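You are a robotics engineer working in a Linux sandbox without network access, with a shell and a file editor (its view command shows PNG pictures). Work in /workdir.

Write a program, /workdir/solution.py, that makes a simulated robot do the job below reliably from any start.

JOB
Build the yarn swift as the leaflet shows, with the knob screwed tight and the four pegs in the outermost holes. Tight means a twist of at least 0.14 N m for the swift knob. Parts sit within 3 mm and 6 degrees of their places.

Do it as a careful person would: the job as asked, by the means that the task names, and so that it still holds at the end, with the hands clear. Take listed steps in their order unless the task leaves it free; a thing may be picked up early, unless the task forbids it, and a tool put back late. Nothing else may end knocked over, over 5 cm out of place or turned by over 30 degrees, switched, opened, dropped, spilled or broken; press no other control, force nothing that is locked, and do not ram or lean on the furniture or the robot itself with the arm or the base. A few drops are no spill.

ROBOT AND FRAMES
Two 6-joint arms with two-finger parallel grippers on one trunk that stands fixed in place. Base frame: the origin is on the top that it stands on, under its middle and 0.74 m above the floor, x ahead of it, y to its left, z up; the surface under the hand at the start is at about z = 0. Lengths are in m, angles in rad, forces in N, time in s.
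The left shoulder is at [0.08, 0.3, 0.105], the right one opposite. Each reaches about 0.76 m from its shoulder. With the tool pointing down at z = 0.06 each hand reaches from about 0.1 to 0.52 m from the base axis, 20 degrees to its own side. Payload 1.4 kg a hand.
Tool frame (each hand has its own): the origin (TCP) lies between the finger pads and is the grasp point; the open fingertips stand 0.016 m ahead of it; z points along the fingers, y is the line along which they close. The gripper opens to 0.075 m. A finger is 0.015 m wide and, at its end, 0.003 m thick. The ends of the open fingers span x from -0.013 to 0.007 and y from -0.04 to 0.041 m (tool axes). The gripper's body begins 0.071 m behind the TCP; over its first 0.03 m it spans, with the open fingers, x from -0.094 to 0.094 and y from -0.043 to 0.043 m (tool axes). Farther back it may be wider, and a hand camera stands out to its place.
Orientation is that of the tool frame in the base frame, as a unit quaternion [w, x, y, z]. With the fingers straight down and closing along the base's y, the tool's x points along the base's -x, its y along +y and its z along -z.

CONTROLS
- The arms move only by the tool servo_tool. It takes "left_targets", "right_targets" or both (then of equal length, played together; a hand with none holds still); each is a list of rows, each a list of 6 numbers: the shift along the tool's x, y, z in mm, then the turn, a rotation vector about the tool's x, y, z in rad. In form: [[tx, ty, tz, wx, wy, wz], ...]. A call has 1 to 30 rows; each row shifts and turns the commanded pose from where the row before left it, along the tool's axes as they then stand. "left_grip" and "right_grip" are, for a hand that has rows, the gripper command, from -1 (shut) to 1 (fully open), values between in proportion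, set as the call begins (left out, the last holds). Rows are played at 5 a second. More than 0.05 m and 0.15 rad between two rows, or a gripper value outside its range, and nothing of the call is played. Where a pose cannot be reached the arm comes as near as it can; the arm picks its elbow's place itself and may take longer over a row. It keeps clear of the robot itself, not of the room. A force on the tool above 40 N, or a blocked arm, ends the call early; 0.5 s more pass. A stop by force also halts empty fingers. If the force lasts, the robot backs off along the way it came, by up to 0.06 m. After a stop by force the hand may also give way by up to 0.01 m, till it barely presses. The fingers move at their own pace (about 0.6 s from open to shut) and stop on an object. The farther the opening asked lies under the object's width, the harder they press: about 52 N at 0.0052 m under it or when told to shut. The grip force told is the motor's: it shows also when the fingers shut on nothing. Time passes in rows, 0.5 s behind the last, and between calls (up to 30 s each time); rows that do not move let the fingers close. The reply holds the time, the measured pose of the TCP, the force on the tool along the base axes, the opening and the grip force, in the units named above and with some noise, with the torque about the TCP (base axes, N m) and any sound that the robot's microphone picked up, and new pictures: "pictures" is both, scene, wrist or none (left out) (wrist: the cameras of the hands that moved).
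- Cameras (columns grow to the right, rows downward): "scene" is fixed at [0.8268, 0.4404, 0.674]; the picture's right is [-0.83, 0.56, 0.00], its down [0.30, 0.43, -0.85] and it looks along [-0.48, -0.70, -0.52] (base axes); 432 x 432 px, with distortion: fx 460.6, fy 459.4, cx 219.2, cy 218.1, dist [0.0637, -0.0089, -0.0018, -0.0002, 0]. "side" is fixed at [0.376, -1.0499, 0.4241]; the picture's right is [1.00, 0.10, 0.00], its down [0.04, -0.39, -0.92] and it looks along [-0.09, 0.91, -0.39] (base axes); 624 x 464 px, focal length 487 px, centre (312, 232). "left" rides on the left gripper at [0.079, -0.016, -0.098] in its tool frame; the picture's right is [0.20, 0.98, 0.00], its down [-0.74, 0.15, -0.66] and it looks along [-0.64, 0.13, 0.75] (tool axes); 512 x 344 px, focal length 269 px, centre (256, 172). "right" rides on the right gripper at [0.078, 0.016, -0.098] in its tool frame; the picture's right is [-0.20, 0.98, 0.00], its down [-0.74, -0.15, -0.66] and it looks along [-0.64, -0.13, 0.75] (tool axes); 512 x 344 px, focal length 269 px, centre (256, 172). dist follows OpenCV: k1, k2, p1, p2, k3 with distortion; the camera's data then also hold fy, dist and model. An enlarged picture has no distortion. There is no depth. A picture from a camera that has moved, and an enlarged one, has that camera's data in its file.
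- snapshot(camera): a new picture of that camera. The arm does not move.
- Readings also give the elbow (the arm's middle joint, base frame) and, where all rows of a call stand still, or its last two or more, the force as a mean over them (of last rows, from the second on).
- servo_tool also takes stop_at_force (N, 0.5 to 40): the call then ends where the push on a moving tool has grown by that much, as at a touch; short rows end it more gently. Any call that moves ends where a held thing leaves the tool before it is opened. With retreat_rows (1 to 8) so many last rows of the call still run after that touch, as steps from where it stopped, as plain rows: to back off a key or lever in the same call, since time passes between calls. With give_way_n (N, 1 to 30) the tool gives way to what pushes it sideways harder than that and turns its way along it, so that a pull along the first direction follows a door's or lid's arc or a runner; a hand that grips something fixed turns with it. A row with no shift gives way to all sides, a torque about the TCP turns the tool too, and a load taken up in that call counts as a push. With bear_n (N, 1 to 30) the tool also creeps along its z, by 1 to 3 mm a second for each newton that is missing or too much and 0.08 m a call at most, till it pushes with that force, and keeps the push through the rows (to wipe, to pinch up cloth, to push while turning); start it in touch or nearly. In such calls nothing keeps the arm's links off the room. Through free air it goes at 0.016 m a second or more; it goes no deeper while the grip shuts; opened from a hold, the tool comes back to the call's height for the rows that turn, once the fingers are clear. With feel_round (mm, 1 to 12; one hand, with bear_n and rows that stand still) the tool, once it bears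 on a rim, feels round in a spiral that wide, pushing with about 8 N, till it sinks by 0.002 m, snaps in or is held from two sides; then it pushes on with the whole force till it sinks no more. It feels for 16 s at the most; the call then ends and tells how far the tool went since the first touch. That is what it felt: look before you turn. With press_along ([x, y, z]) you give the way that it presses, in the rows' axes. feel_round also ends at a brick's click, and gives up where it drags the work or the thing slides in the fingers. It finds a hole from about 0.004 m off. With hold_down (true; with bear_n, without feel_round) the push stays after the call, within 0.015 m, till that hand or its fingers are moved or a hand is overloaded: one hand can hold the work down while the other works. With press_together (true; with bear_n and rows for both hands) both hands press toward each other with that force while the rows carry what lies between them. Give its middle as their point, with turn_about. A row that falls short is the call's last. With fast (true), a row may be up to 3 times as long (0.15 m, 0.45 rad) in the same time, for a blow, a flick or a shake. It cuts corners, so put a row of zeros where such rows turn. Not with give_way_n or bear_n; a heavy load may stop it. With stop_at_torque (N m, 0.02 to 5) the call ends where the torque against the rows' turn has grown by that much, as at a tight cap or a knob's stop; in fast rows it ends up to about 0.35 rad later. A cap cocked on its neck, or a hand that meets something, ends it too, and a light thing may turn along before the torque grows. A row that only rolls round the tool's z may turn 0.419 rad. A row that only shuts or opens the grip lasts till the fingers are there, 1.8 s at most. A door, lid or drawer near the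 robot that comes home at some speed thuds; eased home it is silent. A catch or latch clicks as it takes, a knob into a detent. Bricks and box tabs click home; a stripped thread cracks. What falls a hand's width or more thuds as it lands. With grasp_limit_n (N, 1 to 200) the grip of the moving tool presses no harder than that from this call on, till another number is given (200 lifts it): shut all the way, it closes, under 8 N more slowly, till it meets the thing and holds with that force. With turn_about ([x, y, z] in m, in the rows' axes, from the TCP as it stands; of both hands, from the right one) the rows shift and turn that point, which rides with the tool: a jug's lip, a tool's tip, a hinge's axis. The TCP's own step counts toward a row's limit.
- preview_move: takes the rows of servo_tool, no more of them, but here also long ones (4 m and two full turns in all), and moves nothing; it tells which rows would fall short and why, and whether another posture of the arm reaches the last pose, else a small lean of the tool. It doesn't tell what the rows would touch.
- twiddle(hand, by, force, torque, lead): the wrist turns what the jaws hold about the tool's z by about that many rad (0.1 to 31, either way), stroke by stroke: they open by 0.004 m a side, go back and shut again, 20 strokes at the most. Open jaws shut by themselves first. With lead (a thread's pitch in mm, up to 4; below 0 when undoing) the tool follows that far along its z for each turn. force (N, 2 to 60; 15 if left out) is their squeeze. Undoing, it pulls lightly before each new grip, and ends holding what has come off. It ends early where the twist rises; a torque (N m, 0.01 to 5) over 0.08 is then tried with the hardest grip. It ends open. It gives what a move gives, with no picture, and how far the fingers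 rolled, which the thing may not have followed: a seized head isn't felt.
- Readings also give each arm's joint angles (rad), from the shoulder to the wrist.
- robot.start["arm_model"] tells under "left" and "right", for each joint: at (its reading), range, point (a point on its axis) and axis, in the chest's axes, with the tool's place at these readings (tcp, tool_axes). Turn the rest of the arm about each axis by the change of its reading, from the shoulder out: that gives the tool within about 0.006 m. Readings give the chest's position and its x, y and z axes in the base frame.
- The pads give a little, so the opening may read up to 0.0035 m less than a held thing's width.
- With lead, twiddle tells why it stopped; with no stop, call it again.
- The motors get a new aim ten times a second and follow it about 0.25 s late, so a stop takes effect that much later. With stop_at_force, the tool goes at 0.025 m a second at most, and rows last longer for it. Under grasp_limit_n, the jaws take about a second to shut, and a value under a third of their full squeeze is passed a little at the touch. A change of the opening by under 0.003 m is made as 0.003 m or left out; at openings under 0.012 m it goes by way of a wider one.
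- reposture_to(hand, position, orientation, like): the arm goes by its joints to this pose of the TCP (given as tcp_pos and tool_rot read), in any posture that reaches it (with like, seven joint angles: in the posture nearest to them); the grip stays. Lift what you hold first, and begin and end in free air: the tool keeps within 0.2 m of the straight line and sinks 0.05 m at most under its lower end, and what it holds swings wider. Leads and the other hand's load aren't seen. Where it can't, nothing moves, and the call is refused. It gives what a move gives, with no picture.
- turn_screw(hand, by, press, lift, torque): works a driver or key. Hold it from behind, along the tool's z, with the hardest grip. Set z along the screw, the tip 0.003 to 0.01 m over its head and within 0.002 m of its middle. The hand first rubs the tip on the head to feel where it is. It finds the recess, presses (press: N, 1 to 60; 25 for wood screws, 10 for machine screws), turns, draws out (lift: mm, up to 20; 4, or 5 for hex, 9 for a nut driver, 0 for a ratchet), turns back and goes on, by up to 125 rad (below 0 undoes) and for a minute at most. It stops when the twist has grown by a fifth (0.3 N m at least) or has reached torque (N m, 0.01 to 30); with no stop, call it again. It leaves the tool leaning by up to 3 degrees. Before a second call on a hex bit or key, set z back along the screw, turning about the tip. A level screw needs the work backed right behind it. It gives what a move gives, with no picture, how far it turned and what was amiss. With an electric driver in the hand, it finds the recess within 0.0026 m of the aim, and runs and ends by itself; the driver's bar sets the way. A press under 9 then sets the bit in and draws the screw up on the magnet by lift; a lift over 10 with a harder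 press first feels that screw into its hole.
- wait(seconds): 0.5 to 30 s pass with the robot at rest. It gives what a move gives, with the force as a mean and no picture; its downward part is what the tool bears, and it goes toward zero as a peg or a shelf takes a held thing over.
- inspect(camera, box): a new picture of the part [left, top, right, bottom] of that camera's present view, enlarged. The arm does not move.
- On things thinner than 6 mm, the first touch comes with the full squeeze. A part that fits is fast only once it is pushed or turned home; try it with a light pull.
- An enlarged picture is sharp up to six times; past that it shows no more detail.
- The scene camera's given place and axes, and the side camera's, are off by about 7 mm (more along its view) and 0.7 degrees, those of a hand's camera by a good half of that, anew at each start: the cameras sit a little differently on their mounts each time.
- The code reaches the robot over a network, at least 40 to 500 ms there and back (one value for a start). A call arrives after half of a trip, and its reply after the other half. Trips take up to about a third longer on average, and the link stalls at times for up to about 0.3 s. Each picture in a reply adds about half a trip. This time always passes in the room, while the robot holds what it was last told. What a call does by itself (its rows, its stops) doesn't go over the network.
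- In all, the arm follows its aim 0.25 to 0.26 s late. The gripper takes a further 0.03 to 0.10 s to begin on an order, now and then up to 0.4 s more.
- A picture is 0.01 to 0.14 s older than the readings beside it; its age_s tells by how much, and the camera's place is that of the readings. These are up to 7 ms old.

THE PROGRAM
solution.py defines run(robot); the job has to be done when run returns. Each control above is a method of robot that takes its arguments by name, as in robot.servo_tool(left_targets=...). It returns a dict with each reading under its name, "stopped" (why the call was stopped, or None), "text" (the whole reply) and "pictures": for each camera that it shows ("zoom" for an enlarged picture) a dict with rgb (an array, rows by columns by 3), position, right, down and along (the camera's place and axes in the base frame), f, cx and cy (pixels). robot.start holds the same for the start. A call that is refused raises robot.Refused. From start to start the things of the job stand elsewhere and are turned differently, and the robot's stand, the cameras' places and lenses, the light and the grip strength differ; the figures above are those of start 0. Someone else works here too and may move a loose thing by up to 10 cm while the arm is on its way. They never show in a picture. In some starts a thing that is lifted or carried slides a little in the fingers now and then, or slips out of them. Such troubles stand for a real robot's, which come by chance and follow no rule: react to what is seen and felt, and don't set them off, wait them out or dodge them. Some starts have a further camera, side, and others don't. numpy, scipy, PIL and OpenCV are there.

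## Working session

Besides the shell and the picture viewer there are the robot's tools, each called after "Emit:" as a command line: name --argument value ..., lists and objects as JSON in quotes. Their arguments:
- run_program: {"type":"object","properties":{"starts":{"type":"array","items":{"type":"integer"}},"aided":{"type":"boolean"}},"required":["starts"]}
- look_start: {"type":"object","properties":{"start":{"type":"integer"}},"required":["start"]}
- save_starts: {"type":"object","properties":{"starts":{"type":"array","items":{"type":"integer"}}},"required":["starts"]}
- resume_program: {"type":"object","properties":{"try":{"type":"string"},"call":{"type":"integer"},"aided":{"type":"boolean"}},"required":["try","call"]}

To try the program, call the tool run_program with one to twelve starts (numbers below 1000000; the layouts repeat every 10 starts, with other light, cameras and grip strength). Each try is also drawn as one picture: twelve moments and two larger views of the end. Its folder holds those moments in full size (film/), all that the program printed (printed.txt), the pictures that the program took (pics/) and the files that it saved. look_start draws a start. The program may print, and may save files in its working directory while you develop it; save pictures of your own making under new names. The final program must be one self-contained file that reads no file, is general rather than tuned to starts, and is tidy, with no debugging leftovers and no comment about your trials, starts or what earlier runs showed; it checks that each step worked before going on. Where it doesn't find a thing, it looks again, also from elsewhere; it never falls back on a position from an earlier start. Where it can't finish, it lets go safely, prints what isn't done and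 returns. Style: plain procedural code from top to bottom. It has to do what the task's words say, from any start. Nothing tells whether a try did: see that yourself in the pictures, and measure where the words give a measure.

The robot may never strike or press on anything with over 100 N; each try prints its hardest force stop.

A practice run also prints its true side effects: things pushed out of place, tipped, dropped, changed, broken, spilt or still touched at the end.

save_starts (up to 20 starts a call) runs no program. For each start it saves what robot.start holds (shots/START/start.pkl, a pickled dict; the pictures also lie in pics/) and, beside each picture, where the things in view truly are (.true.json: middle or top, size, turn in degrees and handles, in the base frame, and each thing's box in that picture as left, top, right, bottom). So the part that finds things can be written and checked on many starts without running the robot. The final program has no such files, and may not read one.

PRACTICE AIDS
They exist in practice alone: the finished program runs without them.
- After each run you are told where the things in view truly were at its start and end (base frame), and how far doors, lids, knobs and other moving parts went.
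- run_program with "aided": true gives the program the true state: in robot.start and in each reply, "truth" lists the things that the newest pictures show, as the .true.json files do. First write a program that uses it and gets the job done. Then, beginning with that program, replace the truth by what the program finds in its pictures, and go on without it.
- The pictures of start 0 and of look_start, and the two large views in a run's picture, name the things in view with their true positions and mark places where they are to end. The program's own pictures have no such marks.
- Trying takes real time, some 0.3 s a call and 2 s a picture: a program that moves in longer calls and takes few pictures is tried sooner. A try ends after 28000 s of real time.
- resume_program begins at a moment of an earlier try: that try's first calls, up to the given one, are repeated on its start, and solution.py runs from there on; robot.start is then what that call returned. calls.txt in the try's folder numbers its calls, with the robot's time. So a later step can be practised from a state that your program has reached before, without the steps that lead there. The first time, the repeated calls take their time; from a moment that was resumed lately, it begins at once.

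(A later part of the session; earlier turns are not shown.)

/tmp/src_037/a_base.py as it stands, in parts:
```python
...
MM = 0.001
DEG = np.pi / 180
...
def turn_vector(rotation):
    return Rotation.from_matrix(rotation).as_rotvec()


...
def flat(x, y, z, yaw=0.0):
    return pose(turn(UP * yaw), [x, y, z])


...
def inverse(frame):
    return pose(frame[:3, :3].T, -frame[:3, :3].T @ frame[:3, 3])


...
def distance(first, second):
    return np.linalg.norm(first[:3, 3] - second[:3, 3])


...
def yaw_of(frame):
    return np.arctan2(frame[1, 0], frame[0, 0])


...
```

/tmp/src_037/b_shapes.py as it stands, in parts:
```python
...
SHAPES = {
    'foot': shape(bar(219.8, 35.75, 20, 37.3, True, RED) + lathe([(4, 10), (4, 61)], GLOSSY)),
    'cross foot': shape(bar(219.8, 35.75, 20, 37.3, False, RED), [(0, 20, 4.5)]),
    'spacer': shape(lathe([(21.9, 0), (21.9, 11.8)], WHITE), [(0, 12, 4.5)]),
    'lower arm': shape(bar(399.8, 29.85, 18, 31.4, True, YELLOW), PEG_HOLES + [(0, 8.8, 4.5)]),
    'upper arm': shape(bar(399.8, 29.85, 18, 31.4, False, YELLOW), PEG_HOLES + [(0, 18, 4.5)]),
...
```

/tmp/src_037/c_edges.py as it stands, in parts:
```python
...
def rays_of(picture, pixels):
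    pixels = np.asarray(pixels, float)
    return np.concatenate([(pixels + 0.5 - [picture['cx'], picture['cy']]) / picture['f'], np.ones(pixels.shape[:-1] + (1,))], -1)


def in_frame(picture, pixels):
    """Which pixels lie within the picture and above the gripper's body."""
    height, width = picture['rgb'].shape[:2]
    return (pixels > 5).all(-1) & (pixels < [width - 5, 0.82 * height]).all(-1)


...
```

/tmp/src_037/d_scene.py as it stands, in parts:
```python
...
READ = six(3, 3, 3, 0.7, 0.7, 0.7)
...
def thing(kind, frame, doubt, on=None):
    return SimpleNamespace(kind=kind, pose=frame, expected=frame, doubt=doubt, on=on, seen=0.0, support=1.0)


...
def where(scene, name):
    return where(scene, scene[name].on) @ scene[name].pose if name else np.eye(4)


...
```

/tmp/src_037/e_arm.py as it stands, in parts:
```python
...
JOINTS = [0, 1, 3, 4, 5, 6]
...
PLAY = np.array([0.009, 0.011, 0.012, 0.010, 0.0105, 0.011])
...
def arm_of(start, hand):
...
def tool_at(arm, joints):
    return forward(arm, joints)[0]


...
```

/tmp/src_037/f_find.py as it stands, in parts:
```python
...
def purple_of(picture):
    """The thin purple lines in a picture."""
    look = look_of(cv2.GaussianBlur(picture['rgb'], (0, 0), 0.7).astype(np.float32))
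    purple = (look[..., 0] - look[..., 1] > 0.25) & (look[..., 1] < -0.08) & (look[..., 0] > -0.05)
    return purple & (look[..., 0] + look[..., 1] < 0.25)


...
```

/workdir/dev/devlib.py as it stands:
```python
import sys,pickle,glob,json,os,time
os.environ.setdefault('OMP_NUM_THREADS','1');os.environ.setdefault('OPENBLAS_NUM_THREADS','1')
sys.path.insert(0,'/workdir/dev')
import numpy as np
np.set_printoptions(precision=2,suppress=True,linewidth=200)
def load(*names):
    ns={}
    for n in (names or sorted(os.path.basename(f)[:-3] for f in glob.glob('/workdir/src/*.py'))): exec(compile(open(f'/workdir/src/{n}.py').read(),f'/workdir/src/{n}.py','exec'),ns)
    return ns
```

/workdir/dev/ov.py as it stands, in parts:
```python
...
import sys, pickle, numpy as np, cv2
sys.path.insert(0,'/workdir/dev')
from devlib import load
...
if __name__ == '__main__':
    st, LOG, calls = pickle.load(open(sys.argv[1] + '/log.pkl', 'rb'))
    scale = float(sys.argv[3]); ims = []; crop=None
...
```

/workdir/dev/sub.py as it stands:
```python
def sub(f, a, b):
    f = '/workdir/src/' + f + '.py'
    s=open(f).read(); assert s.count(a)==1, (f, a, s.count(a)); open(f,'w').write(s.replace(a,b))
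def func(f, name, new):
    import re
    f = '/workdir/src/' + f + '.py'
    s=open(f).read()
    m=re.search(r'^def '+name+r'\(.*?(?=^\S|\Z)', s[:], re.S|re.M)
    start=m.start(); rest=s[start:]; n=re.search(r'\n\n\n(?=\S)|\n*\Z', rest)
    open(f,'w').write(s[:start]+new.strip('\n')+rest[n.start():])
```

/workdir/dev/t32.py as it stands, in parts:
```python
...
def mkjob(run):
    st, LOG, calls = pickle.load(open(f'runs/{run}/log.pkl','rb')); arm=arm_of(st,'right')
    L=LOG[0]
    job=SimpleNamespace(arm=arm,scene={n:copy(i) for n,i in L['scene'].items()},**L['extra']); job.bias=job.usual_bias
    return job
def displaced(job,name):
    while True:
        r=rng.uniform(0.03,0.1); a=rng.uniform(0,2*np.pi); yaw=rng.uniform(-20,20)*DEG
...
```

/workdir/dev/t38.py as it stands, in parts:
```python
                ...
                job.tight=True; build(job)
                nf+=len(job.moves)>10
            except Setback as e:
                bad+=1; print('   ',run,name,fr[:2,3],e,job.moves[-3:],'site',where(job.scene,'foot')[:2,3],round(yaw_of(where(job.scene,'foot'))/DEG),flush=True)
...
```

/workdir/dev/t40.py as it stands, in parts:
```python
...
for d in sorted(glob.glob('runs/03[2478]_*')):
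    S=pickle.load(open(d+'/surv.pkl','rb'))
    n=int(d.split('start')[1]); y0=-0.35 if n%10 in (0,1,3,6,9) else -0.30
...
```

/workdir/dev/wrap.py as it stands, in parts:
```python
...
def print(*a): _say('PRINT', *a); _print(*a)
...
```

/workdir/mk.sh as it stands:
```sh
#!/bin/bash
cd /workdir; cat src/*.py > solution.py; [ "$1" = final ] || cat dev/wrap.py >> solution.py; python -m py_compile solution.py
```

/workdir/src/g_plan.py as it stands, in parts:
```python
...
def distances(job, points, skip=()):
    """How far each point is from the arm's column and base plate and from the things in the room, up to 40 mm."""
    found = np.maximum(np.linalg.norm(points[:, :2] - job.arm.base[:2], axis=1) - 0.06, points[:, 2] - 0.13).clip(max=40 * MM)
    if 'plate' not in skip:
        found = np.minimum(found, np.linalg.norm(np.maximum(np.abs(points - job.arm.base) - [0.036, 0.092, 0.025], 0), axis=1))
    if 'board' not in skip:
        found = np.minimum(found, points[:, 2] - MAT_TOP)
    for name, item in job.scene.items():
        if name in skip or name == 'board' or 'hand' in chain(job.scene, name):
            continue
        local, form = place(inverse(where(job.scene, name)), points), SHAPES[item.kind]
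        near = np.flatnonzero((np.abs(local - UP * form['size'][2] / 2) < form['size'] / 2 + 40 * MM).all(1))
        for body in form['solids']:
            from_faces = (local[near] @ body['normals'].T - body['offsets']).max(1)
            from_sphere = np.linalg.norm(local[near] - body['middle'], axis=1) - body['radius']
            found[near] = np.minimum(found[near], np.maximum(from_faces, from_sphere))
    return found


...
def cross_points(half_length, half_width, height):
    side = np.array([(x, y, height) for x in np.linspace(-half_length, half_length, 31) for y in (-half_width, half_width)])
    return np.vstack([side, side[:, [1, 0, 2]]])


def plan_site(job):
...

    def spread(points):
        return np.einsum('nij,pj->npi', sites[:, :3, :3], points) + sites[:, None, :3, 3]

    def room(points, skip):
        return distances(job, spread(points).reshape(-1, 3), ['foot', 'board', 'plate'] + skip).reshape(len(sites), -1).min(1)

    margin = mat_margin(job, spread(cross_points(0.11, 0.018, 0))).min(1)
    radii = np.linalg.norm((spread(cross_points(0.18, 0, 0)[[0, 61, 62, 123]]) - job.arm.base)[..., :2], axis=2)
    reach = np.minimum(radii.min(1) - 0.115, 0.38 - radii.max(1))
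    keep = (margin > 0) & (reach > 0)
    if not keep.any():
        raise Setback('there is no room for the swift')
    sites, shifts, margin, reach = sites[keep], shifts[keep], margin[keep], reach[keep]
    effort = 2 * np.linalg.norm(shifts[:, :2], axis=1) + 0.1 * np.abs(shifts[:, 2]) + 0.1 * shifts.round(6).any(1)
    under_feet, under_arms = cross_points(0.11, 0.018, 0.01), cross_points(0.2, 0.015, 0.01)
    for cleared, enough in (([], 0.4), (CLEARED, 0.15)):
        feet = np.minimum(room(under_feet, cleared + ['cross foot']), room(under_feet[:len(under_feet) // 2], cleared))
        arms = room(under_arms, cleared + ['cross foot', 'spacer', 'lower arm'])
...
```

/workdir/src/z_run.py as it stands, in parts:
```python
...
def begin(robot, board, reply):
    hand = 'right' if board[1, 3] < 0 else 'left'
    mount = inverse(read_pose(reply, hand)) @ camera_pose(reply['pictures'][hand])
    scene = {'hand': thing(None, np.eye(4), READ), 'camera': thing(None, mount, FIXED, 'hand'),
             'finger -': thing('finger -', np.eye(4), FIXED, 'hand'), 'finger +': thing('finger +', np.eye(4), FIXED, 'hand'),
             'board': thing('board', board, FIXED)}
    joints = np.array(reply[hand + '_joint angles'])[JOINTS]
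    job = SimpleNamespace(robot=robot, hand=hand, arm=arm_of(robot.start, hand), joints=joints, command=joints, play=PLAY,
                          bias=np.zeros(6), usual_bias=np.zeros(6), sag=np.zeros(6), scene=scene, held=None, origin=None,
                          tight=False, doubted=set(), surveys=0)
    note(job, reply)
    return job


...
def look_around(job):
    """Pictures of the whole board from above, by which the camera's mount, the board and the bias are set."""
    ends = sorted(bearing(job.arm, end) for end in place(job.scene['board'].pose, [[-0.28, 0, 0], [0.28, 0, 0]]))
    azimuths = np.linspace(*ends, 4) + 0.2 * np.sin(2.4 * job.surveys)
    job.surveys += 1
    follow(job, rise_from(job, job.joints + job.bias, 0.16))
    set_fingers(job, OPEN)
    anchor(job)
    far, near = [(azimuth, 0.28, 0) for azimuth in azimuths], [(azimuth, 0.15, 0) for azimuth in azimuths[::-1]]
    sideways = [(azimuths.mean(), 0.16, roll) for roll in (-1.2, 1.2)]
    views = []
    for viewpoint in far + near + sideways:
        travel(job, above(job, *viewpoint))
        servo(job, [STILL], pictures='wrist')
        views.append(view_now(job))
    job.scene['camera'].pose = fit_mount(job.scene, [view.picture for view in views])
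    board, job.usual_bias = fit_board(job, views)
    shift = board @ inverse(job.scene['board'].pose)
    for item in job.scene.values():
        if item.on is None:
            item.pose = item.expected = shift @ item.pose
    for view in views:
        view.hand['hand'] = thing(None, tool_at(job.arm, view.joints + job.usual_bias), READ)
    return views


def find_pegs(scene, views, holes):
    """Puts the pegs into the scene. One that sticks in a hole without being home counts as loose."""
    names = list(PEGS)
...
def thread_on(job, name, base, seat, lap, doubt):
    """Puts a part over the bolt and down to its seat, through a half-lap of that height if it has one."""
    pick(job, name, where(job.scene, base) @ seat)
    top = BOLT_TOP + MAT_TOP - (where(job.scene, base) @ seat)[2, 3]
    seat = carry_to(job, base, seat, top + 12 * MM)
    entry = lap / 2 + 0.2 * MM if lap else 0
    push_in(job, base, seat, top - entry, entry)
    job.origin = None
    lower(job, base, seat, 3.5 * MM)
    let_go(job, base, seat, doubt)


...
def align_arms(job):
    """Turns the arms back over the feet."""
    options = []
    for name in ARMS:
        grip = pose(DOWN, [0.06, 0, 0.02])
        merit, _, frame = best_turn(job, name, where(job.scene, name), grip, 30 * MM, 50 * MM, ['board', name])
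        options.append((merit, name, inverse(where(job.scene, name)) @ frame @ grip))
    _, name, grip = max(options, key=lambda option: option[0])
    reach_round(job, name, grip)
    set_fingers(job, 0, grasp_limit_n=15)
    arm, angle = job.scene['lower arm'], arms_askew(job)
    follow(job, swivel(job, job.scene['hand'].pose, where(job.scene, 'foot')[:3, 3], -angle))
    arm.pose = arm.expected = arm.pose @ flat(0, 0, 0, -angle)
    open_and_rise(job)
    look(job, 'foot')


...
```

```bash
cd /workdir && cat src/c_edges.py src/d_scene.py
```

```text
# ---------------------------------------------------------------- fitting shapes to the edges in a picture
# A "body" is a shape with a pose in the camera's frame.

def project(picture, points):
    return points[..., :2] / np.maximum(points[..., 2:], 1e-3) * picture['f'] + [picture['cx'], picture['cy']] - 0.5


def rays_of(picture, pixels):
    pixels = np.asarray(pixels, float)
    return np.concatenate([(pixels + 0.5 - [picture['cx'], picture['cy']]) / picture['f'], np.ones(pixels.shape[:-1] + (1,))], -1)


def in_frame(picture, pixels):
    """Which pixels lie within the picture and above the gripper's body."""
    height, width = picture['rgb'].shape[:2]
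    return (pixels > 5).all(-1) & (pixels < [width - 5, 0.82 * height]).all(-1)


def cast(bodies, rays):
    """What each ray meets first: its depth, the body's number, the stuff and the normal."""
    depth, owner = np.full(len(rays), np.inf), np.full(len(rays), -1)
    stuff, normal = np.full(len(rays), TABLE), np.zeros((len(rays), 3))
    ways = unit(rays)
    for number, (form, frame) in enumerate(bodies):
        for body in form['solids']:
            middle = place(frame, body['middle'])
            near = np.flatnonzero(np.maximum(ways @ middle, 0) ** 2 >= middle @ middle - body['radius'] ** 2)
            if not len(near):
                continue
            normals = body['normals'] @ frame[:3, :3].T
            slope = rays[near] @ normals.T
            reach = (body['offsets'] + normals @ frame[:3, 3]) / np.where(np.abs(slope) < 1e-12, 1e-12, slope)
            entering = np.where(slope < 0, reach, -np.inf)
            face, enter = entering.argmax(1), entering.max(1)
            hit = (enter < np.where(slope >= 0, reach, np.inf).min(1)) & (enter > 0) & (enter < depth[near])
            index = near[hit]
            depth[index], owner[index], stuff[index], normal[index] = enter[hit], number, body['stuff'], normals[face[hit]]
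    return depth, owner, stuff, normal


def edges_in_view(picture, bodies, up):
    """The edge points that the picture should show, each with the change of look across it."""
    found = []
    for number, (form, frame) in enumerate(bodies):
        point = place(frame, form['point'])
        left, right = form['left'] @ frame[:3, :3].T, form['right'] @ frame[:3, :3].T
        faces_left, faces_right = np.sum(left * point, 1) < 0, np.sum(right * point, 1) < 0
        crease = faces_left & faces_right & (np.sum(left * right, 1) < 0.5)
        pixel = project(picture, point)
        keep = np.where(form['rim'], np.sum(left * unit(point), 1) < -0.3, (faces_left != faces_right) | crease)
        keep &= (point[:, 2] > 0.02) & (point[:, 2] < 0.6) & in_frame(picture, pixel)
        index = np.flatnonzero(keep)
        along = project(picture, point[index] + form['tangent'][index] @ frame[:3, :3].T) - pixel[index]
        across = unit(along)[:, ::-1] * [1, -1]
        inward = project(picture, point[index] + right[index] * MM) - pixel[index]
        across[form['rim'][index] & (np.sum(across * inward, 1) < 0)] *= -1
        found.append(dict(body=np.full(len(index), number), index=index, local=form['point'][index], point=point[index],
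                          pixel=pixel[index], across=across, length=np.linalg.norm(along, axis=1), rim=form['rim'][index],
                          round=form['round'][index], left=left[index], right=right[index]))
    edges = {key: np.concatenate([entry[key] for entry in found]) for key in found[0]}
    depth = cast(bodies, edges['point'] / edges['point'][:, 2:])[0]
    edges = subset(edges, depth > edges['point'][:, 2] - 0.7 * MM)
    count = len(edges['body'])
    beside = np.vstack([edges['pixel'] - 2 * edges['across'], edges['pixel'] + 2 * edges['across']])
    depth, owner, stuff, normal = [value.reshape(2, count, *value.shape[1:]) for value in cast(bodies, rays_of(picture, beside))]
    own = owner == edges['body']
    adjoining = own & (edges['round'] | (np.maximum(np.sum(normal * edges['left'], 2), np.sum(normal * edges['right'], 2)) > 0.65))
    behind = ~adjoining & (depth > edges['point'][:, 2] - 3 * MM)
    same_face = (stuff[0] == stuff[1]) & (np.sum(normal[0] * normal[1], 1) > 0.5)
    look = LOOKS[stuff]
    look[..., 2] -= np.where(owner < 0, 0, 0.45 * (1 - np.clip(normal @ up, 0, 1)) * (stuff != FINGER))
    edges['contrast'] = np.where(edges['rim'][:, None], [0, 0, -0.9], look[1] - look[0])
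    edges['stuff'] = stuff.T
    edges['either'] = (stuff == WHITE).any(0) & (stuff == MAT).any(0)
    plain = adjoining.any(0) & (adjoining | behind).all(0) & ~same_face
    plain &= np.linalg.norm(edges['contrast'], axis=1) > 0.15
    plain &= (stuff != GLOSSY).all(0) & ((stuff != TABLE).all(0) | (stuff == RED).any(0) | (stuff == FINGER).any(0))
    return subset(edges, np.where(edges['rim'], own.all(0) & same_face, plain) & (edges['length'] > 0.2))


def subset(table, choice):
    return {key: value[choice] for key, value in table.items()}


def look_of(rgb):
    logs = np.log(rgb + 6.0)
    return np.stack([logs[..., 0] - logs[..., 1], logs[..., 1] - logs[..., 2], np.log(rgb.mean(-1) + 6.0)], -1)


def sample(image, pixels):
    pixels = pixels.astype(np.float32)
    return cv2.remap(image, pixels[..., 0], pixels[..., 1], cv2.INTER_LINEAR, borderMode=cv2.BORDER_REPLICATE)


def agreement(edges, steps):
    """How well changes of look agree with those across the edges: 1 where they are the same."""
    wanted, steps = edges['contrast'] * [1, 1, 0.45], steps * [1, 1, 0.45]
    along = np.einsum('ijk,ik->ij', steps, unit(wanted))
    along = np.where(edges['either'][:, None], np.abs(along), along)
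    aside = np.sqrt(np.maximum(np.sum(steps ** 2, 2) - along ** 2, 0))
    return (along - 0.4 * aside) / np.maximum(np.linalg.norm(wanted, axis=1), 0.12)[:, None]


def edge_scores(picture, edges, reach):
    """How well the picture shows each edge at half-pixel steps across it, and the colours there."""
    offsets = np.arange(-2 * reach - 8, 2 * reach + 9) / 2
    pixels = edges['pixel'][:, None] + offsets[:, None] * edges['across'][:, None]
    sideways = edges['across'][:, None, ::-1] * [0.8, -0.8] * ~edges['rim'][:, None, None]
    image = picture['rgb'].astype(np.float32)
    colours = sum(sample(image, pixels + k * sideways) for k in (-1, 0, 1)) / 3
    look = look_of(colours)
    return agreement(edges, look[:, 11:-5] - look[:, 5:-11]), colours


def met_under(picture, edges, moves):
    """For each move of the edges, given in the camera's frame, the length of them that the picture shows."""
    look = look_of(cv2.GaussianBlur(picture['rgb'].astype(np.float32), (0, 0), 1))
    pixels = project(picture, np.einsum('mij,pj->pmi', moves[:, :3, :3], edges['point']) + moves[:, :3, 3])
    across = 2.5 * edges['across'][:, None]
    scores = agreement(edges, sample(look, pixels + across) - sample(look, pixels - across))
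    return np.minimum(edges['length'], 8) * np.where(edges['rim'], 2, 1) @ np.clip(scores, 0, 0.7)


def match_edges(picture, edges, reach):
    """For each edge up to three places across it where the picture shows such an edge, with their scores."""
    score, colours = edge_scores(picture, edges, reach)
    peak = np.zeros_like(score)
    inner = score[:, 1:-1]
    peak[:, 1:-1] = np.where((inner > score[:, :-2]) & (inner >= score[:, 2:]) & (inner > 0.2), inner, 0)
    best = np.argsort(-peak, 1)[:, :3]
    rows = np.arange(len(score))[:, None]
    window = colours[rows[..., None], best[..., None] + 8 + np.arange(-5, 6)]
    change = unit(window[:, :, -2:].mean(2) - window[:, :, :2].mean(2))
    slope = np.maximum(np.einsum('ijkc,ijc->ijk', np.diff(window, axis=2), change), 0) ** 2
    shift = slope @ (np.arange(10) - 4.5) / np.maximum(slope.sum(2), 1e-6)
    return (best + shift) / 2 - reach, np.minimum(peak[rows, best], 1)


def best_shift(picture, edges, reach):
    """The shift in the picture at which the most edges are met."""
    score = np.clip(edge_scores(picture, edges, reach)[0], 0, 1).astype(np.float32)
    score = cv2.blur(cv2.dilate(score, np.ones((1, 7))), (5, 1))
    grid = np.mgrid[-reach:reach + 1:2, -reach:reach + 1:2].reshape(2, -1).T
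    grid = grid[np.linalg.norm(grid, axis=1) <= reach]
    column = np.rint((edges['across'] @ grid.T + reach) * 2).astype(int)
    weight = np.minimum(edges['length'], 6) * np.where(edges['rim'], 2, 1)
    total = weight @ np.take_along_axis(score, column, 1)
    return grid[np.argmax(total * (1 - 0.1 * np.sum(grid ** 2, 1) / reach ** 2))]


# ---------------------------------------------------------------- the scene: what is where
# Each thing has a pose on another thing (or in the room), the pose that was expected, and the doubt about that.

FIXED = six(0, 0, 0, 0, 0, 0)
LYING = six(1.2, 1.2, 0, 0, 0, 0.6)
ROUGH = six(8, 8, 0, 0, 0, 3)
READ = six(3, 3, 3, 0.7, 0.7, 0.7)
GRIPPED = six(2, 0.7, 2, 0.7, 2, 1)
SLIDES = np.array([pose(turn([0, angle * DEG, 0]), [x * MM, 0, z * MM])
                   for x, z, angle in product(np.arange(-12, 13, 1.5), np.arange(-4.5, 13, 1.5), range(-20, 21, 2))])


def thing(kind, frame, doubt, on=None):
    return SimpleNamespace(kind=kind, pose=frame, expected=frame, doubt=doubt, on=on, seen=0.0, support=1.0)


def lying(kind, frame, doubt=LYING):
    """A thing that rests in the room, in any attitude; the doubt is given along the room's axes."""
    return thing(kind, frame, np.sqrt(np.kron(np.eye(2), frame[:3, :3].T ** 2) @ doubt ** 2))


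def chain(scene, name):
    """The thing's name, and the names of all that it rests on."""
    return [name] + chain(scene, scene[name].on) if name else []


def where(scene, name):
    return where(scene, scene[name].on) @ scene[name].pose if name else np.eye(4)


def frames_in_camera(scene):
    room = inverse(where(scene, 'camera'))
    return {name: room @ where(scene, name) for name in scene}


def scene_edges(scene, picture, fingers):
    """The edges in view, with their thing's name: those of the fingers, or those that no finger adjoins."""
    frames = frames_in_camera(scene)
    names = [name for name in scene if scene[name].kind]
    edges = edges_in_view(picture, [(SHAPES[scene[name].kind], frames[name]) for name in names], where(scene, 'camera')[2, :3])
    edges['name'] = np.array(names)[edges['body']]
    at_finger = edges['stuff'] == FINGER
    if fingers:
        edges['contrast'] = np.sign(edges['contrast'][:, 2:]) * [0.1, 0.2, 1.0]
        return subset(edges, ~at_finger.all(1) & (edges['local'][:, 2] > -50 * MM))
    return subset(edges, ~at_finger.any(1))


def fit(scene, picture, reaches, fingers=False):
    """A copy of the scene, moved within its doubts till its edges meet those in the picture."""
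    scene = {name: copy(item) for name, item in scene.items()}
    for reach in reaches:
        edges = scene_edges(scene, picture, fingers)
        if not len(edges['name']):
            break
        offsets, scores = match_edges(picture, edges, reach)
        own = {name: edges['name'] == name for name in scene}
        rides = {name: sum(own[other] for other in scene if name in chain(scene, other)) - (name in chain(scene, 'camera'))
                 for name in scene if scene[name].doubt.any()}
        free = [name for name in rides if np.any(rides[name]) or name == 'hand']
        stiffness = 1 / np.maximum(np.concatenate([scene[name].doubt for name in free]), 1e-7) ** 2
        for scale in np.geomspace(reach / 1.5, reach / 6, 4):
            frames = frames_in_camera(scene)
            point = np.zeros_like(edges['point'])
            for name in scene:
                point[own[name]] = place(frames[name], edges['local'][own[name]])
            misses = offsets - np.sum((project(picture, point) - edges['pixel']) * edges['across'], 1)[:, None]
            trust = scores / (1 + (misses / scale) ** 2) ** 2
            best = np.arange(len(trust)), trust.argmax(1)
            weight = trust[best] * np.minimum(edges['length'], 6) / 6 / max(scale, 1.2) ** 2
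            pull = np.c_[edges['across'], -np.sum(edges['across'] * point[:, :2], 1) / point[:, 2]] * picture['f'] / point[:, 2:]
            slopes = np.hstack([np.c_[pull @ frames[name][:3, :3], np.cross(point - frames[name][:3, 3], pull) @ frames[name][:3, :3]]
                                * rides[name][:, None] for name in free])
            back = np.concatenate([step_between(scene[name].pose, scene[name].expected) for name in free])
            steps = np.linalg.solve(slopes.T @ (slopes * weight[:, None]) + np.diag(stiffness),
                                    slopes.T @ (weight * misses[best]) + stiffness * back)
            for name, step in zip(free, steps.reshape(-1, 6)):
                scene[name].pose = nudge(scene[name].pose, step)
    return scene


def judge(scene, picture):
    """Notes for each thing, with all that is on it, how much edge should show, how much does, and that share in its
    worst direction. Edges in deep shade or behind the robot do not count. Returns the length met less that missed."""
    edges = scene_edges(scene, picture, False)
    met = np.zeros(len(edges['name']), bool)
    if len(met):
        offsets, scores = match_edges(picture, edges, 3)
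        met = ((np.abs(offsets) < 1.3) & (scores > 0)).any(1)
        light = picture['rgb'].max(2)
        beside = edges['pixel'][:, None] + edges['across'][:, None] * [[-3], [3]]
        counts = met | (sample(light, beside).max(1) > 0.42 * np.percentile(light, 90))
        edges, met = subset(edges, counts), met[counts]
    frames = frames_in_camera(scene)
    for name, item in scene.items():
        choice = np.isin(edges['name'], [other for other in scene if name in chain(scene, other)])
        own = subset(edges, choice)
        pull = np.c_[own['across'], -np.sum(own['across'] * own['point'][:, :2], 1) / own['point'][:, 2]]
        pull = unit(pull @ frames[name][:3, :2]) * np.sqrt(own['length'])[:, None]
        found = pull[met[choice]]
        item.shown, item.met = np.sum(pull ** 2), np.sum(found ** 2)
        item.seen = np.linalg.eigvalsh(pull.T @ pull)[0]
        item.support = eigh(found.T @ found + 2 * np.eye(2), pull.T @ pull + 3 * np.eye(2), eigvals_only=True)[0]
    return edges['length'] @ np.where(met, 1, -1)


def shifted_camera(scene, picture, reach):
    """A copy of the scene with the hand turned about its camera so that the most edges in the room are met."""
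    edges = scene_edges(scene, picture, False)
    edges = subset(edges, np.array(['hand' not in chain(scene, name) for name in edges['name']], bool))
    across, down = best_shift(picture, edges, reach) / picture['f'] if len(edges['name']) else (0, 0)
    hand = copy(scene['hand'])
    hand.pose = nudge(where(scene, 'camera'), [0, 0, 0, down, -across, 0]) @ inverse(scene['camera'].pose)
    return {**scene, 'hand': hand}


def slid_load(scene, picture, name):
    """Copies of the scene with the held part slid between the fingers to where most of its edges are met."""
    edges, camera = scene_edges(scene, picture, False), scene['camera'].pose
    edges = subset(edges, edges['name'] == name)
    slides = SLIDES[SLIDES[:, 0, 0] == 1] if scene[name].kind in ROUND else SLIDES
    if not len(edges['name']):
        return []
    met = met_under(picture, edges, inverse(camera) @ slides @ camera) * (1 - 10 * np.linalg.norm(slides[:, :3, 3], axis=1) * (scene[name].kind == 'peg'))
    return [{**scene, name: thing(scene[name].kind, slide @ scene[name].pose, GRIPPED, 'hand')} for slide in slides[np.argsort(met)[-4:]]]


def refit_pushed(scene, picture):
    """The scene, or a better fit in which the things in the room that are poorly met have been pushed a little."""
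    pushed = [name for name, item in scene.items() if item.on is None and name not in ('hand', 'board')
              and item.shown > 100 and item.met < 0.65 * item.shown]
    if not pushed:
        return scene
    fitted = fit({**scene, **{name: lying(scene[name].kind, scene[name].pose, ROUGH) for name in pushed}}, picture, (16, 10, 5, 3))
    for name in pushed:
        fitted[name].doubt = scene[name].doubt
    return fitted if judge(fitted, picture) > judge(scene, picture) + 100 else scene


def follow_picture(scene, picture, held):
    """The best of several fits: from the expected view, from a shifted one, with things pushed and the held part slid."""
    fits = [fit(scene, picture, (10, 5, 3))]
    shifted = shifted_camera(scene, picture, 24)
    if np.linalg.norm(step_between(shifted['hand'].pose, scene['hand'].pose)[3:]) * picture['f'] > 5:
        fits.append(fit(shifted, picture, (10, 5, 3)))
    best = refit_pushed(max(fits, key=lambda fitted: judge(fitted, picture)), picture)
    if held and best[held].support < (0.3 if scene[held].kind in ('knob', 'peg') else 0.7):
        fits = [best] + [fit(slid, picture, (5, 3)) for slid in slid_load(best, picture, held)]
        for fitted in fits[1:]:
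            judge(fitted, picture)
        best = max(fits, key=lambda fitted: fitted[held].met / (fitted[held].shown + 50) + 0.1 * (fitted is fits[0]))
    return best
```

```bash
cd /workdir && cat > dev/t42.py <<'E'
import sys, pickle, glob; sys.path.insert(0,'/workdir/dev')
from ov import *
np.set_printoptions(precision=0,suppress=True,linewidth=220)
def fb(job, views, sigma):
    rays = []
    for view in views:
        pixels = np.argwhere(purple_of(view.picture))[:, ::-1]
        pixels = pixels[in_frame(view.picture, pixels)]
        rays.append(rays_of(view.picture, pixels[::len(pixels) // 300 + 1]))
    rough, half = job.scene['board'].pose, SHAPES['board']['size'][:2] / 2 - 3 * MM
    def misses(values):
        board, found = rough @ flat(values[0], values[1], 0, values[2]), [values / np.repeat([0.05, 0.02], [3, 6])]
        for view, ways in zip(views, rays):
            tool = tool_at(job.arm, view.joints + values[3:])
            camera = inverse(board) @ tool @ job.scene['camera'].pose
            ways = ways @ camera[:3, :3].T
            reach = (camera[2, 3] - 6 * MM) / np.maximum(-ways[:, 2], 0.1)
            found.append(np.max(np.abs(camera[:2, 3] + ways[:, :2] * reach[:, None]) - half, 1) / (0.02 * reach))
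            found.append((tool - tool_at(job.arm, view.joints))[:3, 3] / sigma)
        return np.concatenate(found)
    values = np.zeros(9)
    for scale in (6, 2, 1):
        r = least_squares(misses, values, loss='cauchy', f_scale=scale, x_scale=0.01, max_nfev=15); values=r.x
    return rough @ flat(values[0], values[1], 0, values[2]), values[3:], r.cost
for d in sorted(glob.glob('runs/037_*'))+['runs/038_start1','runs/038_start14']:
    S=pickle.load(open(d+'/surv.pkl','rb'))[0]
    st, LOG, calls = pickle.load(open(d+'/log.pkl','rb')); arm=arm_of(st,'right')
    n=int(d.split('start')[1]); y0=-0.35 if n%10 in (0,1,3,6,9) else -0.30
    job=SimpleNamespace(arm=arm,scene=S['scene'])
    old=S['scene']['board'].pose
    firsts=[L for L in LOG if (L['tag'].startswith('carry_to') or L['tag'].startswith('reach_round')) and distance(L['scene']['board'].pose,old)<1e-6]
    for sigma in (1,0.008,0.004):
        b,bias,c=fb(job,S['views'],sigma)
        sh=b@inverse(old)
        err=np.array([np.r_[(sh@L['scene']['hand'].pose-tool_at(arm,L['joints']+bias))[:3,3],turn_vector((sh@L['scene']['hand'].pose)[:3,:3]@tool_at(arm,L['joints']+bias)[:3,:3].T)] for L in firsts])*1000
        shift=np.mean([(tool_at(arm,v.joints+bias)-tool_at(arm,v.joints))[:3,3] for v in S['views']],0)*1000
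        print(d[5:],sigma,(b[:2,3]-[0.288,y0])*1000,'bias',bias*1000,'shift',shift,'cost',round(c),'rms',np.sqrt((err**2).mean(0)))
E
python dev/t42.py
```

```text
037_start20 1 [-9.  2.] bias [  0. -13.  17.  25. -19.  39.] shift [-8.  5. -1.] cost 231 rms [1. 2. 1. 9. 9. 4.]
037_start20 0.008 [-9. -1.] bias [-13. -11.  15.  25. -19.  39.] shift [-8.  2. -1.] cost 236 rms [1. 2. 1. 9. 9. 4.]
037_start20 0.004 [-9. -1.] bias [-15. -10.  14.  26. -19.  39.] shift [-8.  2. -1.] cost 244 rms [1. 2. 1. 8. 9. 4.]
037_start25 1 [ 3. -5.] bias [  0. -11.   7. -14.  21.  -7.] shift [ 1. -3.  0.] cost 219 rms [1. 2. 1. 8. 9. 6.]
037_start25 0.008 [ 3. -2.] bias [ 13. -11.   7. -14.  21.  -7.] shift [ 1. -1.  0.] cost 220 rms [1. 2. 1. 8. 9. 6.]
037_start25 0.004 [ 3. -1.] bias [ 15. -11.   8. -14.  21.  -7.] shift [ 1. -0.  0.] cost 221 rms [1. 2. 2. 9. 9. 6.]
037_start27 1 [-8. -2.] bias [  0. -10.  10.  24.  -6. -66.] shift [-7. -1.  0.] cost 208 rms [1. 0. 1. 6. 7. 4.]
037_start27 0.008 [-8. -1.] bias [  4.  -8.   8.  24.  -7. -66.] shift [-7. -0.  0.] cost 212 rms [1. 0. 1. 6. 7. 4.]
037_start27 0.004 [-8. -1.] bias [  4.  -6.   7.  25.  -7. -66.] shift [-6. -0.  0.] cost 217 rms [1. 0. 1. 5. 7. 4.]
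037_start29 1 [-7. -2.] bias [  0.  -8.   7.  17.   0. -32.] shift [-5. -1.  0.] cost 237 rms [ 2.  1.  1.  8. 12.  4.]
037_start29 0.008 [-6. -1.] bias [  4.  -7.   6.  17.   0. -32.] shift [-5. -0.  0.] cost 239 rms [ 2.  1.  1.  8. 13.  4.]
037_start29 0.004 [-6. -1.] bias [  5.  -5.   4.  18.   0. -32.] shift [-5.  0.  0.] cost 244 rms [ 2.  1.  1.  7. 13.  4.]
037_start30 1 [-8.  3.] bias [  0. -10.  15.  24. -20.  26.] shift [-8.  4. -1.] cost 231 rms [ 1.  2.  1.  7. 10.  3.]
037_start30 0.008 [-9.  0.] bias [-12.  -8.  14.  24. -20.  26.] shift [-7.  2. -1.] cost 236 rms [ 1.  1.  1.  7. 10.  3.]
037_start30 0.004 [-9. -0.] bias [-14.  -7.  13.  25. -20.  26.] shift [-7.  2. -1.] cost 243 rms [ 1.  1.  1.  7. 10.  3.]
037_start31 1 [-21.   1.] bias [  0. -14.  30.  67. -20. -44.] shift [-19.   3.  -2.] cost 205 rms [2. 1. 1. 7. 3. 3.]
037_start31 0.008 [-21.   1.] bias [ -0. -12.  29.  67. -20. -44.] shift [-19.   3.  -2.] cost 220 rms [2. 1. 1. 6. 3. 3.]
037_start31 0.004 [-21.   2.] bias [  7. -11.  28.  68. -20. -43.] shift [-18.   4.  -2.] cost 231 rms [2. 1. 1. 6. 4. 3.]
037_start32 1 [-5. -1.] bias [ 0. -9.  9. 12. 10. 43.] shift [-4.  0. -0.] cost 239 rms [ 1.  1.  1.  4. 10.  3.]
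037_start32 0.008 [-4. -1.] bias [-0. -8.  8. 13. 10. 43.] shift [-4. -0. -0.] cost 241 rms [ 1.  1.  1.  3. 10.  3.]
037_start32 0.004 [-4. -1.] bias [ 0. -6.  6. 13. 10. 43.] shift [-4.  0.  0.] cost 245 rms [ 1.  1.  1.  3. 11.  3.]
037_start33 1 [ 3. -1.] bias [  1.  -8.   2. -16.   5.   8.] shift [ 3. -0.  1.] cost 219 rms [1. 1. 1. 5. 9. 4.]
037_start33 0.008 [ 3. -1.] bias [  2.  -9.   2. -17.   5.   8.] shift [ 2. -0.  1.] cost 220 rms [1. 1. 1. 6. 8. 4.]
037_start33 0.004 [ 3. -1.] bias [  2. -10.   4. -17.   5.   8.] shift [ 2. -0.  1.] cost 221 rms [1. 1. 1. 6. 8. 4.]
038_start1 1 [-22.   0.] bias [  0. -14.  32.  68. -17. -39.] shift [-19.   3.  -2.] cost 210 rms [3. 5. 2. 4. 4. 2.]
038_start1 0.008 [-22.   0.] bias [  1. -12.  30.  68. -17. -38.] shift [-19.   3.  -2.] cost 225 rms [3. 4. 2. 5. 5. 2.]
038_start1 0.004 [-21.   2.] bias [  8. -11.  29.  69. -17. -38.] shift [-19.   4.  -2.] cost 236 rms [3. 4. 2. 5. 5. 2.]
038_start14 1 [7. 3.] bias [  0. -17.  12. -35. -18.  36.] shift [4. 4. 0.] cost 188 rms [2. 3. 0. 1. 9. 3.]
038_start14 0.008 [ 7. -1.] bias [-14. -18.  13. -36. -18.  36.] shift [4. 1. 0.] cost 190 rms [2. 3. 0. 1. 9. 3.]
038_start14 0.004 [ 7. -1.] bias [-17. -20.  14. -36. -18.  36.] shift [4. 1. 0.] cost 194 rms [2. 3. 0. 2. 9. 4.]
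```

```bash
cd /workdir && python - <<'E'
import sys; sys.path.insert(0,'dev')
from sub import *
sub('g_plan',"""    found = np.maximum(np.linalg.norm(points[:, :2] - job.arm.base[:2], axis=1) - 0.06, points[:, 2] - 0.13).clip(max=40 * MM)
""","""    found = np.maximum(np.linalg.norm((points - job.column)[:, :2], axis=1) - 0.06, points[:, 2] - 0.13).clip(max=40 * MM)
""")
sub('g_plan',"np.abs(points - job.arm.base) - [0.036","np.abs(points - job.column) - [0.036")
sub('g_plan',"""    radii = np.linalg.norm((spread(cross_points(0.18, 0, 0)[[0, 61, 62, 123]]) - job.arm.base)[..., :2], axis=2)
    reach = np.minimum(radii.min(1) - 0.115, 0.38 - radii.max(1))
""","""    holes = np.linalg.norm((spread(cross_points(0.18, 0, 0)[[0, 61, 62, 123]]) - job.arm.base)[..., :2], axis=2)
    bolt = np.linalg.norm((sites[:, :3, 3] - job.column)[:, :2], axis=1)
    reach = np.min([holes.min(1) - 0.115, 0.38 - holes.max(1), bolt - 0.148], 0)
""")
sub('z_run',"""    joints = np.array(reply[hand + '_joint angles'])[JOINTS]
    job = SimpleNamespace(robot=robot, hand=hand, arm=arm_of(robot.start, hand), joints=joints, command=joints, play=PLAY,
""","""    arm, joints = arm_of(robot.start, hand), np.array(reply[hand + '_joint angles'])[JOINTS]
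    job = SimpleNamespace(robot=robot, hand=hand, arm=arm, column=arm.base, joints=joints, command=joints, play=PLAY,
""")
sub('z_run',"""        view.hand['hand'] = thing(None, tool_at(job.arm, view.joints + job.usual_bias), READ)
    return views
""","""        view.hand['hand'] = thing(None, tool_at(job.arm, view.joints + job.usual_bias), READ)
    # The fingertips are nearly where they are read, so what the bias shifts them by, it shifts the whole scene by.
    drift = np.mean([view.hand['hand'].pose - tool_at(job.arm, view.joints) for view in views], 0)[:3, 3]
    job.column = job.arm.base + drift * [1, 1, 0]
    return views
""")
s=open('dev/t32.py').read()
s=s.replace("job.bias=job.usual_bias\n","""job.bias=job.usual_bias
    V=pickle.load(open(f'runs/{run}/surv.pkl','rb'))[0]['views']
    job.column=arm.base+np.mean([v.hand['hand'].pose-tool_at(arm,v.joints) for v in V],0)[:3,3]*[1,1,0]
""",1)
open('dev/t32.py','w').write(s)
s=open('dev/t38.py').read()
s=s.replace("nf+=len(job.moves)>10","nf+=len(job.moves)>10\n                if name=='none': print(job.column,where(job.scene,'foot')[:2,3],round(yaw_of(where(job.scene,'foot'))/DEG))")
open('dev/t38.py','w').write(s)
E
./mk.sh; (timeout 550 python dev/t38.py foot 20 0 037_start31 038_start14 > /tmp/a.txt 2>&1 & timeout 550 python dev/t38.py none 1 0 037_start31 037_start20 037_start25 037_start27 037_start29 037_start30 037_start32 037_start33 034_start18 034_start24 034_start26 034_start28 034_start21 > /tmp/b.txt 2>&1;  timeout 400 python dev/t38.py foot 20 0 037_start33 >> /tmp/b.txt 2>&1; wait); cat /tmp/a.txt /tmp/b.txt
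```

```text
037_start31 foot late bad 0 fetched 4
038_start14 foot late bad 0 fetched 10
[ 0.041 -0.297  0.   ] [ 0.211 -0.289] 50
037_start31 none late bad 0 fetched 0
[ 0.052 -0.295  0.   ] [ 0.224 -0.317] -50
037_start20 none late bad 0 fetched 0
[ 0.061 -0.303  0.   ] [ 0.236 -0.303] -45
037_start25 none late bad 0 fetched 0
[ 0.053 -0.301  0.   ] [ 0.225 -0.286] 50
037_start27 none late bad 0 fetched 0
[ 0.055 -0.301  0.   ] [ 0.226 -0.322] -50
037_start29 none late bad 0 fetched 0
[ 0.053 -0.296  0.   ] [ 0.224 -0.317] -50
037_start30 none late bad 0 fetched 0
[ 0.056 -0.3    0.   ] [ 0.229 -0.3  ] 45
037_start32 none late bad 0 fetched 0
[ 0.063 -0.3    0.   ] [ 0.236 -0.32 ] -50
037_start33 none late bad 0 fetched 0
[ 0.049 -0.302  0.   ] [ 0.221 -0.287] 50
034_start18 none late bad 0 fetched 0
[ 0.065 -0.296  0.   ] [ 0.241 -0.296] 45
034_start24 none late bad 0 fetched 0
[ 0.067 -0.304  0.   ] [ 0.241 -0.324] -50
034_start26 none late bad 0 fetched 0
[ 0.049 -0.302  0.   ] [ 0.22  -0.302] -46
034_start28 none late bad 0 fetched 0
[ 0.041 -0.297  0.   ] [ 0.211 -0.289] 50
034_start21 none late bad 0 fetched 0
037_start33 foot late bad 0 fetched 5
```

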